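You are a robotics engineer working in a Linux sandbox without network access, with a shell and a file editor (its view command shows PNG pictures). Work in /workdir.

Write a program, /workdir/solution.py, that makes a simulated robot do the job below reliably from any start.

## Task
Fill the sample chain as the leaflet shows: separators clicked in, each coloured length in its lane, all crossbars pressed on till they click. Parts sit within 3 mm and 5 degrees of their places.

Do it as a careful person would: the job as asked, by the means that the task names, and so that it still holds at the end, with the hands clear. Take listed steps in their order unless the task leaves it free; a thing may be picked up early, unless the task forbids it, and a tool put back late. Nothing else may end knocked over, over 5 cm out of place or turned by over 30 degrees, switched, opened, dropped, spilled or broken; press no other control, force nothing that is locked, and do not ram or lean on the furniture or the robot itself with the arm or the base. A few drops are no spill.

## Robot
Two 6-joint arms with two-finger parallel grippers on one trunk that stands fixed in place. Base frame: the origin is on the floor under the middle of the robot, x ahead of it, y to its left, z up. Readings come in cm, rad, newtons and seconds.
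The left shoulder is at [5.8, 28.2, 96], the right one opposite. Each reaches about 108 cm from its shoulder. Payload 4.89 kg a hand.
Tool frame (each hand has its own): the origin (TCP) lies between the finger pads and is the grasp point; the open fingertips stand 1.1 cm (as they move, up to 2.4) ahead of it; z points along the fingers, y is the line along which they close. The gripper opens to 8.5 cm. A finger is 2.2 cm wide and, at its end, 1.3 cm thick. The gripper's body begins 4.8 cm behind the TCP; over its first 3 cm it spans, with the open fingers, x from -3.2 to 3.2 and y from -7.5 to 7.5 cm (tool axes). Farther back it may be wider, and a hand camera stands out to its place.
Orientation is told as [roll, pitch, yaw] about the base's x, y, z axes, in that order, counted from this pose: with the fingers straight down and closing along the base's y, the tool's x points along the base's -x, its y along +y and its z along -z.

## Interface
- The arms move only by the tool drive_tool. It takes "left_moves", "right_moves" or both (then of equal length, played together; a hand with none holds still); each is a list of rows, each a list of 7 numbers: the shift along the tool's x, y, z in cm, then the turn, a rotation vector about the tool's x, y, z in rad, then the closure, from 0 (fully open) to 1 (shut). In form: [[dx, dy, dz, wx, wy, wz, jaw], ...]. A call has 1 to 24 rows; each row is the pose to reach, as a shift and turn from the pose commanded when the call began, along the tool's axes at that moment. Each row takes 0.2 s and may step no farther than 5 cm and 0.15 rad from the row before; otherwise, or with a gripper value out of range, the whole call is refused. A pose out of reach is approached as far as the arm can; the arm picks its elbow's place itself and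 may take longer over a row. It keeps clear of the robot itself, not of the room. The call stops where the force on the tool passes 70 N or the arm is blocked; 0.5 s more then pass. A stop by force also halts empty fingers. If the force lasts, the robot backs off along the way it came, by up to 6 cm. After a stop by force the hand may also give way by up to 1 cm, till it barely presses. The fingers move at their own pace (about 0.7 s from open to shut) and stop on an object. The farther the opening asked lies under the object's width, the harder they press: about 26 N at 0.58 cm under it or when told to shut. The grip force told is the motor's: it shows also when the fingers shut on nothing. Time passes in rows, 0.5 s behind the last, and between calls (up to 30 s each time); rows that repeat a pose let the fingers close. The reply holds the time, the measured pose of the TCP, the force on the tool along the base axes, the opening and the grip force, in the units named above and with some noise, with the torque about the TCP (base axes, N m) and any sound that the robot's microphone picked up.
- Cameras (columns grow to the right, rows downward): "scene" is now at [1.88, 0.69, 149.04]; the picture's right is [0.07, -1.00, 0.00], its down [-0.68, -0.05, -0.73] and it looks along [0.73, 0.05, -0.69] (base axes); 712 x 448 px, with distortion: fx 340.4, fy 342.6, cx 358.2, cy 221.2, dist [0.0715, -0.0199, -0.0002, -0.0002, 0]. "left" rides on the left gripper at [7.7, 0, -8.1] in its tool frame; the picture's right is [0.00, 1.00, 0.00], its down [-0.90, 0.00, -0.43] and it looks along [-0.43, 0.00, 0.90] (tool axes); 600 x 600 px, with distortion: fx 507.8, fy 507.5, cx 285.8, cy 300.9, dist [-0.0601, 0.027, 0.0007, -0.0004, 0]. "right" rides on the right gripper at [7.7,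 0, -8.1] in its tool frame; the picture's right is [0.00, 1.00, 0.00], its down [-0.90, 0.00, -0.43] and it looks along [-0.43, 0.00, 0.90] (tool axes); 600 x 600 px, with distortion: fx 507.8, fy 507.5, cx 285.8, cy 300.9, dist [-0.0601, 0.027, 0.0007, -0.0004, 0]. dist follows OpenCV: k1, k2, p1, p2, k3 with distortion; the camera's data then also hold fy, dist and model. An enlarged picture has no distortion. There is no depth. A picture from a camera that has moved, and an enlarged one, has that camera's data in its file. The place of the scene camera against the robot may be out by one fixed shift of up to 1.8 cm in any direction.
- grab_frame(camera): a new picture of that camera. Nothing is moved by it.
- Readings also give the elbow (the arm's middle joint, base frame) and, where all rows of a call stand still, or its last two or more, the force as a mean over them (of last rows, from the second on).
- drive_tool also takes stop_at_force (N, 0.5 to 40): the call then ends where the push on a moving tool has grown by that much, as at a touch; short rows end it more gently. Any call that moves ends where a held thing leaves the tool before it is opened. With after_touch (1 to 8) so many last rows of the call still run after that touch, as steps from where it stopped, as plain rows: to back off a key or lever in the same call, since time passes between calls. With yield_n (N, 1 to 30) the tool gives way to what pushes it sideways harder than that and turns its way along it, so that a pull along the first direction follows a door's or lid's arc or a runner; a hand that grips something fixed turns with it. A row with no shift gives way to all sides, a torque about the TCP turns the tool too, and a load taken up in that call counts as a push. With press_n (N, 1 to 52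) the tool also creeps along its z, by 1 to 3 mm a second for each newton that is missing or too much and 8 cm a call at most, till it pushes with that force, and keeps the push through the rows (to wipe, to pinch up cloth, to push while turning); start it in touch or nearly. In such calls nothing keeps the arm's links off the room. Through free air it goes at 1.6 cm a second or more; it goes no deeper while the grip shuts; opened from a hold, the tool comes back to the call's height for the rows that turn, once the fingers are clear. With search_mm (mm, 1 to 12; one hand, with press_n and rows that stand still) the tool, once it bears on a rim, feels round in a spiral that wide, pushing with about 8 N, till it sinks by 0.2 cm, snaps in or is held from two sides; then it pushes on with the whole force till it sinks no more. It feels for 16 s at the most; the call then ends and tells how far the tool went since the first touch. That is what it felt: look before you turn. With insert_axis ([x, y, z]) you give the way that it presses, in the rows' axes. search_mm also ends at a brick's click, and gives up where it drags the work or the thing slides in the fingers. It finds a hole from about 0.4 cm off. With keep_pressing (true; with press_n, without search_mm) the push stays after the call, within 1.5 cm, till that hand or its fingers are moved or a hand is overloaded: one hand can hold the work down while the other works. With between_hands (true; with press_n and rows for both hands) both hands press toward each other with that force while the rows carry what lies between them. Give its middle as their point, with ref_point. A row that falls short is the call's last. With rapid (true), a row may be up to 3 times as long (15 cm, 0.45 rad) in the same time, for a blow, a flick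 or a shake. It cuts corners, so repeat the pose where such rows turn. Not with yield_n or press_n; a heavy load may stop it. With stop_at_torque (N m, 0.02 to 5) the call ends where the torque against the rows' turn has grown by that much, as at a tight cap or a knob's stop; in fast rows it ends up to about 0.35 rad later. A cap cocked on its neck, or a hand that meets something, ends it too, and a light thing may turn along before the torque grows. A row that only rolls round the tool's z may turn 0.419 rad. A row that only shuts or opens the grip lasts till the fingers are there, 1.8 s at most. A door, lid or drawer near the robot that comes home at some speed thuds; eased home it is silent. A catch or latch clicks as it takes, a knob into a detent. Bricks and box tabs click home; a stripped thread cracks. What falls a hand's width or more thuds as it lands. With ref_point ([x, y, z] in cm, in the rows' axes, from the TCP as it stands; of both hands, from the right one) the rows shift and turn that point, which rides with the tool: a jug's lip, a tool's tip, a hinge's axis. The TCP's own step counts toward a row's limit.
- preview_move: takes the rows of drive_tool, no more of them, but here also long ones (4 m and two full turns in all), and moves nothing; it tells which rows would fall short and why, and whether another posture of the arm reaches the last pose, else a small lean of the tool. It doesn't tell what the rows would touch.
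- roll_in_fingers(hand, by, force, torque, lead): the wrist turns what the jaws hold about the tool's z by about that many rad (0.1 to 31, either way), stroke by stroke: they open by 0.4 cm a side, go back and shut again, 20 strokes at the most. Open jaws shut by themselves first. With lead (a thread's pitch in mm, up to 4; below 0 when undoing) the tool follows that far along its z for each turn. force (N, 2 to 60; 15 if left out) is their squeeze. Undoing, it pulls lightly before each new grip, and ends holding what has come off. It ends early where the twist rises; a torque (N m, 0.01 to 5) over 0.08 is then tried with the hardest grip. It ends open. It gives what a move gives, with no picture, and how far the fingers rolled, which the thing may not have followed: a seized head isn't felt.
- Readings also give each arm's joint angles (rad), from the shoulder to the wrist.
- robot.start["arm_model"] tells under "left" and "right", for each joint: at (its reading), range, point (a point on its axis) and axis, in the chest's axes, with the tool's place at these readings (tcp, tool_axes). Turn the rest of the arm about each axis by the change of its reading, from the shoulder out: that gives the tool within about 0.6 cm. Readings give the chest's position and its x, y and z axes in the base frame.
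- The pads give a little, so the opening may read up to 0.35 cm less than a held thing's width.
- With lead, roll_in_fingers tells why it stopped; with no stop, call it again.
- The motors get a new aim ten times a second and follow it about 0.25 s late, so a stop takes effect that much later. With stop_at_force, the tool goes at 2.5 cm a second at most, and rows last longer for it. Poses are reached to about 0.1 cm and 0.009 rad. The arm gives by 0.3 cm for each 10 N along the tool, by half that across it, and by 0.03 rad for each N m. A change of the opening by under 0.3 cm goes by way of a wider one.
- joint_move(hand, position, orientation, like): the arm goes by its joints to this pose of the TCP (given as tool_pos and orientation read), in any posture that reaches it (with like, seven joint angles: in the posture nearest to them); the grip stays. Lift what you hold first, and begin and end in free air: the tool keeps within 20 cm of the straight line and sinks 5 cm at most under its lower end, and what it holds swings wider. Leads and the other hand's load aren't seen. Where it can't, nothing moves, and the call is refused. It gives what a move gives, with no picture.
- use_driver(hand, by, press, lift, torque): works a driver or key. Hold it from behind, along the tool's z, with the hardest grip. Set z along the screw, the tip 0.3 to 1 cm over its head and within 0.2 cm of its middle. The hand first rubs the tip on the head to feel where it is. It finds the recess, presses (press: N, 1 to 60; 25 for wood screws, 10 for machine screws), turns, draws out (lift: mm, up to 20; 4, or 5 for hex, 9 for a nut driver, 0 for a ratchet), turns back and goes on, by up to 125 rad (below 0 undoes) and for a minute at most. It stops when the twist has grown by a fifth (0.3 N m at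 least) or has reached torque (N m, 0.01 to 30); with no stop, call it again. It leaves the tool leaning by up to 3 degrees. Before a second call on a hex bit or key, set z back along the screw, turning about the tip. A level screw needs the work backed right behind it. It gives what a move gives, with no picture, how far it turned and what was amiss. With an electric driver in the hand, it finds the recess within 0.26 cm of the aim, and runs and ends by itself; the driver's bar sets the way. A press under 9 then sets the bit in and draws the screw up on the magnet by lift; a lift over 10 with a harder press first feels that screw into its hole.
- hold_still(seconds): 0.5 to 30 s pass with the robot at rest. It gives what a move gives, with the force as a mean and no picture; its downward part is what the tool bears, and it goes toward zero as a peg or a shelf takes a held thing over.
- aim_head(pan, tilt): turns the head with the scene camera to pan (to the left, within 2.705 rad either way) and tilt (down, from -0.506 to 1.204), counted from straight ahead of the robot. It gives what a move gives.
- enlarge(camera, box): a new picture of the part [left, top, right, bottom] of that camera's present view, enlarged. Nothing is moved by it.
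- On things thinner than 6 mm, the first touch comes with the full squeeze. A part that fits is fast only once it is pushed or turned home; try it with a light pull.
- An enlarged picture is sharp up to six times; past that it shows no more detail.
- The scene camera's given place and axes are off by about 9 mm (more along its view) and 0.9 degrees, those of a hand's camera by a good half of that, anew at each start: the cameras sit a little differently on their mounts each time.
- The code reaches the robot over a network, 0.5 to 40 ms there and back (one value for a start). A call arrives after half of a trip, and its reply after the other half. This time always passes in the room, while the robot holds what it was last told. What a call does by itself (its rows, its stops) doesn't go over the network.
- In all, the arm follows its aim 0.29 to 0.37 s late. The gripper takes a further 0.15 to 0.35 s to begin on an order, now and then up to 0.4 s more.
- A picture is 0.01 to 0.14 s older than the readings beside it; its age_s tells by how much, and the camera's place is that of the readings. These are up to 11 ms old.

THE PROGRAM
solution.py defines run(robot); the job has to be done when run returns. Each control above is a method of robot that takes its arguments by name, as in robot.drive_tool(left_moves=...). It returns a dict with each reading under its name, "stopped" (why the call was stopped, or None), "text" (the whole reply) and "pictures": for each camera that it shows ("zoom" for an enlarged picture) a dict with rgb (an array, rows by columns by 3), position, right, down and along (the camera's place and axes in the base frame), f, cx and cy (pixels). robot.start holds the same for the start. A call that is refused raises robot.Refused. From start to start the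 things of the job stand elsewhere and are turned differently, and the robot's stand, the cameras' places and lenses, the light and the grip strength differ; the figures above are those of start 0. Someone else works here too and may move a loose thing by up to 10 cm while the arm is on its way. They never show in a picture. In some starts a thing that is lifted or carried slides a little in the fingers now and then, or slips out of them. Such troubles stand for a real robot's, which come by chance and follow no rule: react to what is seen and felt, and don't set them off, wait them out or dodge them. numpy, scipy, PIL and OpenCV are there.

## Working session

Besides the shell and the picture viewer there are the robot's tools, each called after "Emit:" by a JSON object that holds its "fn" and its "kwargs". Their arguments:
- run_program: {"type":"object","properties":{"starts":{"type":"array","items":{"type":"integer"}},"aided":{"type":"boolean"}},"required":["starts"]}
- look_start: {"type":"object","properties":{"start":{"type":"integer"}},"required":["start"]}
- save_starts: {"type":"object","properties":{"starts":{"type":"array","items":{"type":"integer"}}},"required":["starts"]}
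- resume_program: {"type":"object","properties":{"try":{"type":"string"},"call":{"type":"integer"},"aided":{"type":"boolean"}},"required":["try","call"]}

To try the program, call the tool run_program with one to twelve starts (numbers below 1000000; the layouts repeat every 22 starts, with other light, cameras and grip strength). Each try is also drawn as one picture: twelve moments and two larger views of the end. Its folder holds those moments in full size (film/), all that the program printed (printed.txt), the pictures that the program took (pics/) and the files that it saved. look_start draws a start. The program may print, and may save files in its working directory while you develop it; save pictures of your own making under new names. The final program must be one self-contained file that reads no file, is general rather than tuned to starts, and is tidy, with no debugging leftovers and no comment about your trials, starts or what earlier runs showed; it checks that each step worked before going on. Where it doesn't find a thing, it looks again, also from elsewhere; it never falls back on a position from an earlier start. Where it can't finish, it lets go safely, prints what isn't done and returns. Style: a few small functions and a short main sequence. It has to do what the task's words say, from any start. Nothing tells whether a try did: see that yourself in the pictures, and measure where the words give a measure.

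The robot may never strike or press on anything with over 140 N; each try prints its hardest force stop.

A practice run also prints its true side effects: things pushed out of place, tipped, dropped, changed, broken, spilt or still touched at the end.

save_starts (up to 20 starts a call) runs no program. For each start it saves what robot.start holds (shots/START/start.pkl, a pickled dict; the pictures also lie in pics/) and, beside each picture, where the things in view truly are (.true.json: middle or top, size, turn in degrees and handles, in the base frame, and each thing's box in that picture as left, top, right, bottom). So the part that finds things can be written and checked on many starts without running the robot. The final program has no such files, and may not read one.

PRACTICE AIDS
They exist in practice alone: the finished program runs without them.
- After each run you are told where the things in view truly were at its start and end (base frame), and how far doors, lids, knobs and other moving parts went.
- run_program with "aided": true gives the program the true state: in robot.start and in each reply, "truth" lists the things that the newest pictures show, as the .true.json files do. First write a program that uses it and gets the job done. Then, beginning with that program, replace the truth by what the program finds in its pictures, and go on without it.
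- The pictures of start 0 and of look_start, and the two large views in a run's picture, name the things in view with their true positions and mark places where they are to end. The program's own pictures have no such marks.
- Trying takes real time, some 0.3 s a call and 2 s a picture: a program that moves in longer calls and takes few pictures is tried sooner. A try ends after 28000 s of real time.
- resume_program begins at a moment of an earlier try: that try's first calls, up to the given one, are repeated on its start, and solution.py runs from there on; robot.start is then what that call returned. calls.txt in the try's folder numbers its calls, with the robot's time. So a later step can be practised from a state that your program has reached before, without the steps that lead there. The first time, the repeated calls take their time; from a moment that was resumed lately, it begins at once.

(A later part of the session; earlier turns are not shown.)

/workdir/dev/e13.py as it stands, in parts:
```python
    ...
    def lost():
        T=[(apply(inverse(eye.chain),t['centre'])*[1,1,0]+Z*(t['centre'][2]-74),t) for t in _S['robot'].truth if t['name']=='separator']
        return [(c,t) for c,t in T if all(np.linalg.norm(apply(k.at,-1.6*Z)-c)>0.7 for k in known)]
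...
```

Emit:
{"fn": "run_program", "kwargs": {"starts": [3,4,5,6,8,9,10,13,14,16,18,19], "aided": true}}

```text
start 3: the simulator could not run this start; take another

start 4: the simulator could not run this start; take another

start 5: the simulator could not run this start; take another

start 6: the program ran to its end; ended at 4030 s after 1545 calls; force stops 0; side effects: none; picture: runs/017_start6/film.png
truly, at the start (base frame, cm): orange servo cable sample middle [95.4, -12.1, 76.2], turned -86.0 degrees; blue air hose sample middle [102.6, -11.6, 76.0], turned -86.0 degrees; grey control cable sample middle [99.0, -11.8, 76.1], turned -86.0 degrees; green encoder cable sample middle [91.8, -12.3, 76.0], turned -86.0 degrees; separator middle [78.7, 17.9, 76.3], turned -72.0 degrees; separator middle [80.4, 12.6, 76.3], turned -72.0 degrees; separator middle [83.0, 19.3, 76.3], turned -72.0 degrees; separator middle [84.7, 13.9, 76.3], turned -72.0 degrees; separator middle [87.3, 20.6, 76.3], turned -72.0 degrees; separator middle [89.0, 15.3, 76.3], turned -72.0 degrees; crossbar middle [77.9, -45.8, 75.7], turned 175.0 degrees; crossbar middle [83.4, -38.5, 75.7], turned 179.0 degrees; crossbar middle [79.8, -22.8, 75.6], turned 0.0 degrees; crossbar middle [72.2, -30.4, 75.2], turned 133.0 degrees; crossbar middle [103.7, -43.6, 74.6], turned 19.0 degrees; crossbar stand middle [85.6, -41.8, 74.9], turned -89.0 degrees
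truly, at the end (base frame, cm): orange servo cable sample middle [95.4, -12.1, 76.2], turned -86.0 degrees; blue air hose sample middle [102.6, -11.6, 76.0], turned -86.0 degrees; grey control cable sample middle [99.0, -11.8, 76.1], turned -86.0 degrees; green encoder cable sample middle [91.8, -12.3, 76.0], turned -86.0 degrees; separator middle [75.9, -15.6, 76.7], turned -90.0 degrees; separator middle [81.1, -15.6, 76.7], turned -89.0 degrees; separator middle [78.5, -4.4, 76.7], turned 91.0 degrees; separator middle [81.1, -4.4, 76.7], turned -90.0 degrees; separator middle [78.5, -15.6, 76.7], turned -90.0 degrees; separator middle [88.6, -3.9, 74.6], turned 120.0 degrees; crossbar middle [77.9, -45.8, 75.7], turned 175.0 degrees; crossbar middle [83.4, -38.5, 75.7], turned 179.0 degrees; crossbar middle [75.4, 25.8, 74.6], turned 88.0 degrees; crossbar middle [73.5, -32.1, 74.6], turned 89.0 degrees; crossbar middle [103.7, -43.6, 74.6], turned 19.0 degrees
seated 5 calls 1545 retries ['the fingers missed the separator.', 'the fingers missed the separator.']

start 8: the program did not end by itself; ended at 580 s after 225 calls; force stops 0; side effects: separator is still touched; picture: runs/017_start8/film.png
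truly, at the start (base frame, cm): orange servo cable sample middle [90.3, 1.5, 76.2], turned -104.0 degrees; blue air hose sample middle [97.3, -0.2, 76.0], turned -104.0 degrees; grey control cable sample middle [93.8, 0.6, 76.1], turned -104.0 degrees; green encoder cable sample middle [86.8, 2.3, 76.0], turned -104.0 degrees; separator middle [69.7, 37.4, 76.3], turned -103.0 degrees; separator middle [68.4, 31.9, 76.3], turned -103.0 degrees; separator middle [74.1, 36.4, 76.3], turned -103.0 degrees; separator middle [72.8, 30.9, 76.3], turned -103.0 degrees; separator middle [78.4, 35.4, 76.3], turned -103.0 degrees; separator middle [77.2, 29.9, 76.3], turned -103.0 degrees; crossbar middle [65.8, -24.8, 74.9], turned 91.0 degrees; crossbar middle [98.0, -25.8, 74.6], turned -126.0 degrees; crossbar middle [71.9, -30.1, 75.1], turned -102.0 degrees; crossbar middle [86.1, -41.7, 74.6], turned -113.0 degrees; crossbar middle [87.5, -29.9, 75.7], turned -1.0 degrees; separator stand middle [73.4, 33.6, 74.6], turned -103.0 degrees
truly, at the end (base frame, cm): orange servo cable sample middle [90.3, 1.5, 76.2], turned -104.0 degrees; blue air hose sample middle [97.3, -0.2, 76.0], turned -104.0 degrees; grey control cable sample middle [93.8, 0.6, 76.1], turned -104.0 degrees; green encoder cable sample middle [86.8, 2.3, 76.0], turned -104.0 degrees; separator middle [69.7, 37.4, 76.3], turned -103.0 degrees; separator middle [68.5, 32.0, 76.3], turned -103.0 degrees; separator middle [74.1, 36.4, 76.3], turned -103.0 degrees; separator middle [76.1, -5.6, 76.7], turned -90.0 degrees; separator middle [78.4, 35.4, 76.3], turned -103.0 degrees; separator middle [78.6, 22.1, 74.3], turned -98.0 degrees; crossbar middle [65.8, -24.8, 74.9], turned 91.0 degrees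; crossbar middle [98.0, -25.8, 74.6], turned -126.0 degrees; crossbar middle [71.9, -30.1, 75.1], turned -102.0 degrees; crossbar middle [86.1, -41.7, 74.6], turned -113.0 degrees; crossbar middle [87.5, -29.9, 75.7], turned -1.0 degrees; separator stand middle [73.4, 33.7, 74.6], turned -103.0 degrees

start 9: the simulator could not run this start; take another

start 10: the simulator could not run this start; take another

start 13: the simulator could not run this start; take another

start 14: the simulator could not run this start; take another

start 16: the program ran to its end; ended at 1933 s after 674 calls; force stops 0; side effects: none; picture: runs/017_start16/film.png
truly, at the start (base frame, cm): orange servo cable sample middle [92.3, 4.1, 76.2], turned -95.0 degrees; blue air hose sample middle [99.5, 3.5, 76.0], turned -95.0 degrees; grey control cable sample middle [95.9, 3.8, 76.1], turned -95.0 degrees; green encoder cable sample middle [88.7, 4.5, 76.0], turned -95.0 degrees; separator middle [65.6, 35.3, 76.3], turned -82.0 degrees; separator middle [66.4, 29.8, 76.3], turned -82.0 degrees; separator middle [70.1, 36.0, 76.3], turned -82.0 degrees; separator middle [70.9, 30.4, 76.3], turned -82.0 degrees; separator middle [74.5, 36.6, 76.3], turned -82.0 degrees; separator middle [75.3, 31.1, 76.3], turned -82.0 degrees; crossbar middle [64.2, -35.8, 74.6], turned 16.0 degrees; crossbar middle [92.7, -28.3, 74.9], turned -179.0 degrees; crossbar middle [85.0, -41.6, 74.6], turned -97.0 degrees; crossbar middle [98.7, -33.7, 74.6], turned -20.0 degrees; crossbar middle [64.6, -22.4, 74.6], turned -148.0 degrees; separator stand middle [70.5, 33.2, 74.6], turned -82.0 degrees
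truly, at the end (base frame, cm): orange servo cable sample middle [92.3, 4.1, 76.2], turned -95.0 degrees; blue air hose sample middle [99.5, 3.5, 76.0], turned -95.0 degrees; grey control cable sample middle [95.9, 3.8, 76.1], turned -95.0 degrees; green encoder cable sample middle [88.7, 4.5, 76.0], turned -95.0 degrees; separator middle [68.3, 25.6, 74.3], turned -35.0 degrees; separator middle [66.4, 29.8, 76.3], turned -82.0 degrees; separator middle [76.1, -5.6, 76.7], turned -90.0 degrees; separator middle [70.9, 30.4, 76.3], turned -82.0 degrees; separator middle [73.5, -5.6, 76.7], turned -90.0 degrees; separator middle [70.2, -2.5, 75.3], turned -99.0 degrees; crossbar middle [64.2, -35.8, 74.6], turned 16.0 degrees; crossbar middle [92.7, -28.3, 74.9], turned -179.0 degrees; crossbar middle [85.0, -41.6, 74.6], turned -97.0 degrees; crossbar middle [98.7, -33.7, 74.6], turned -20.0 degrees; crossbar middle [64.6, -22.4, 74.6], turned -148.0 degrees
seated 2 calls 674 retries ['the separator slipped out.', 'the fingers missed the separator.']

start 18: the simulator could not run this start; take another

start 19: the simulator could not run this start; take another
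```

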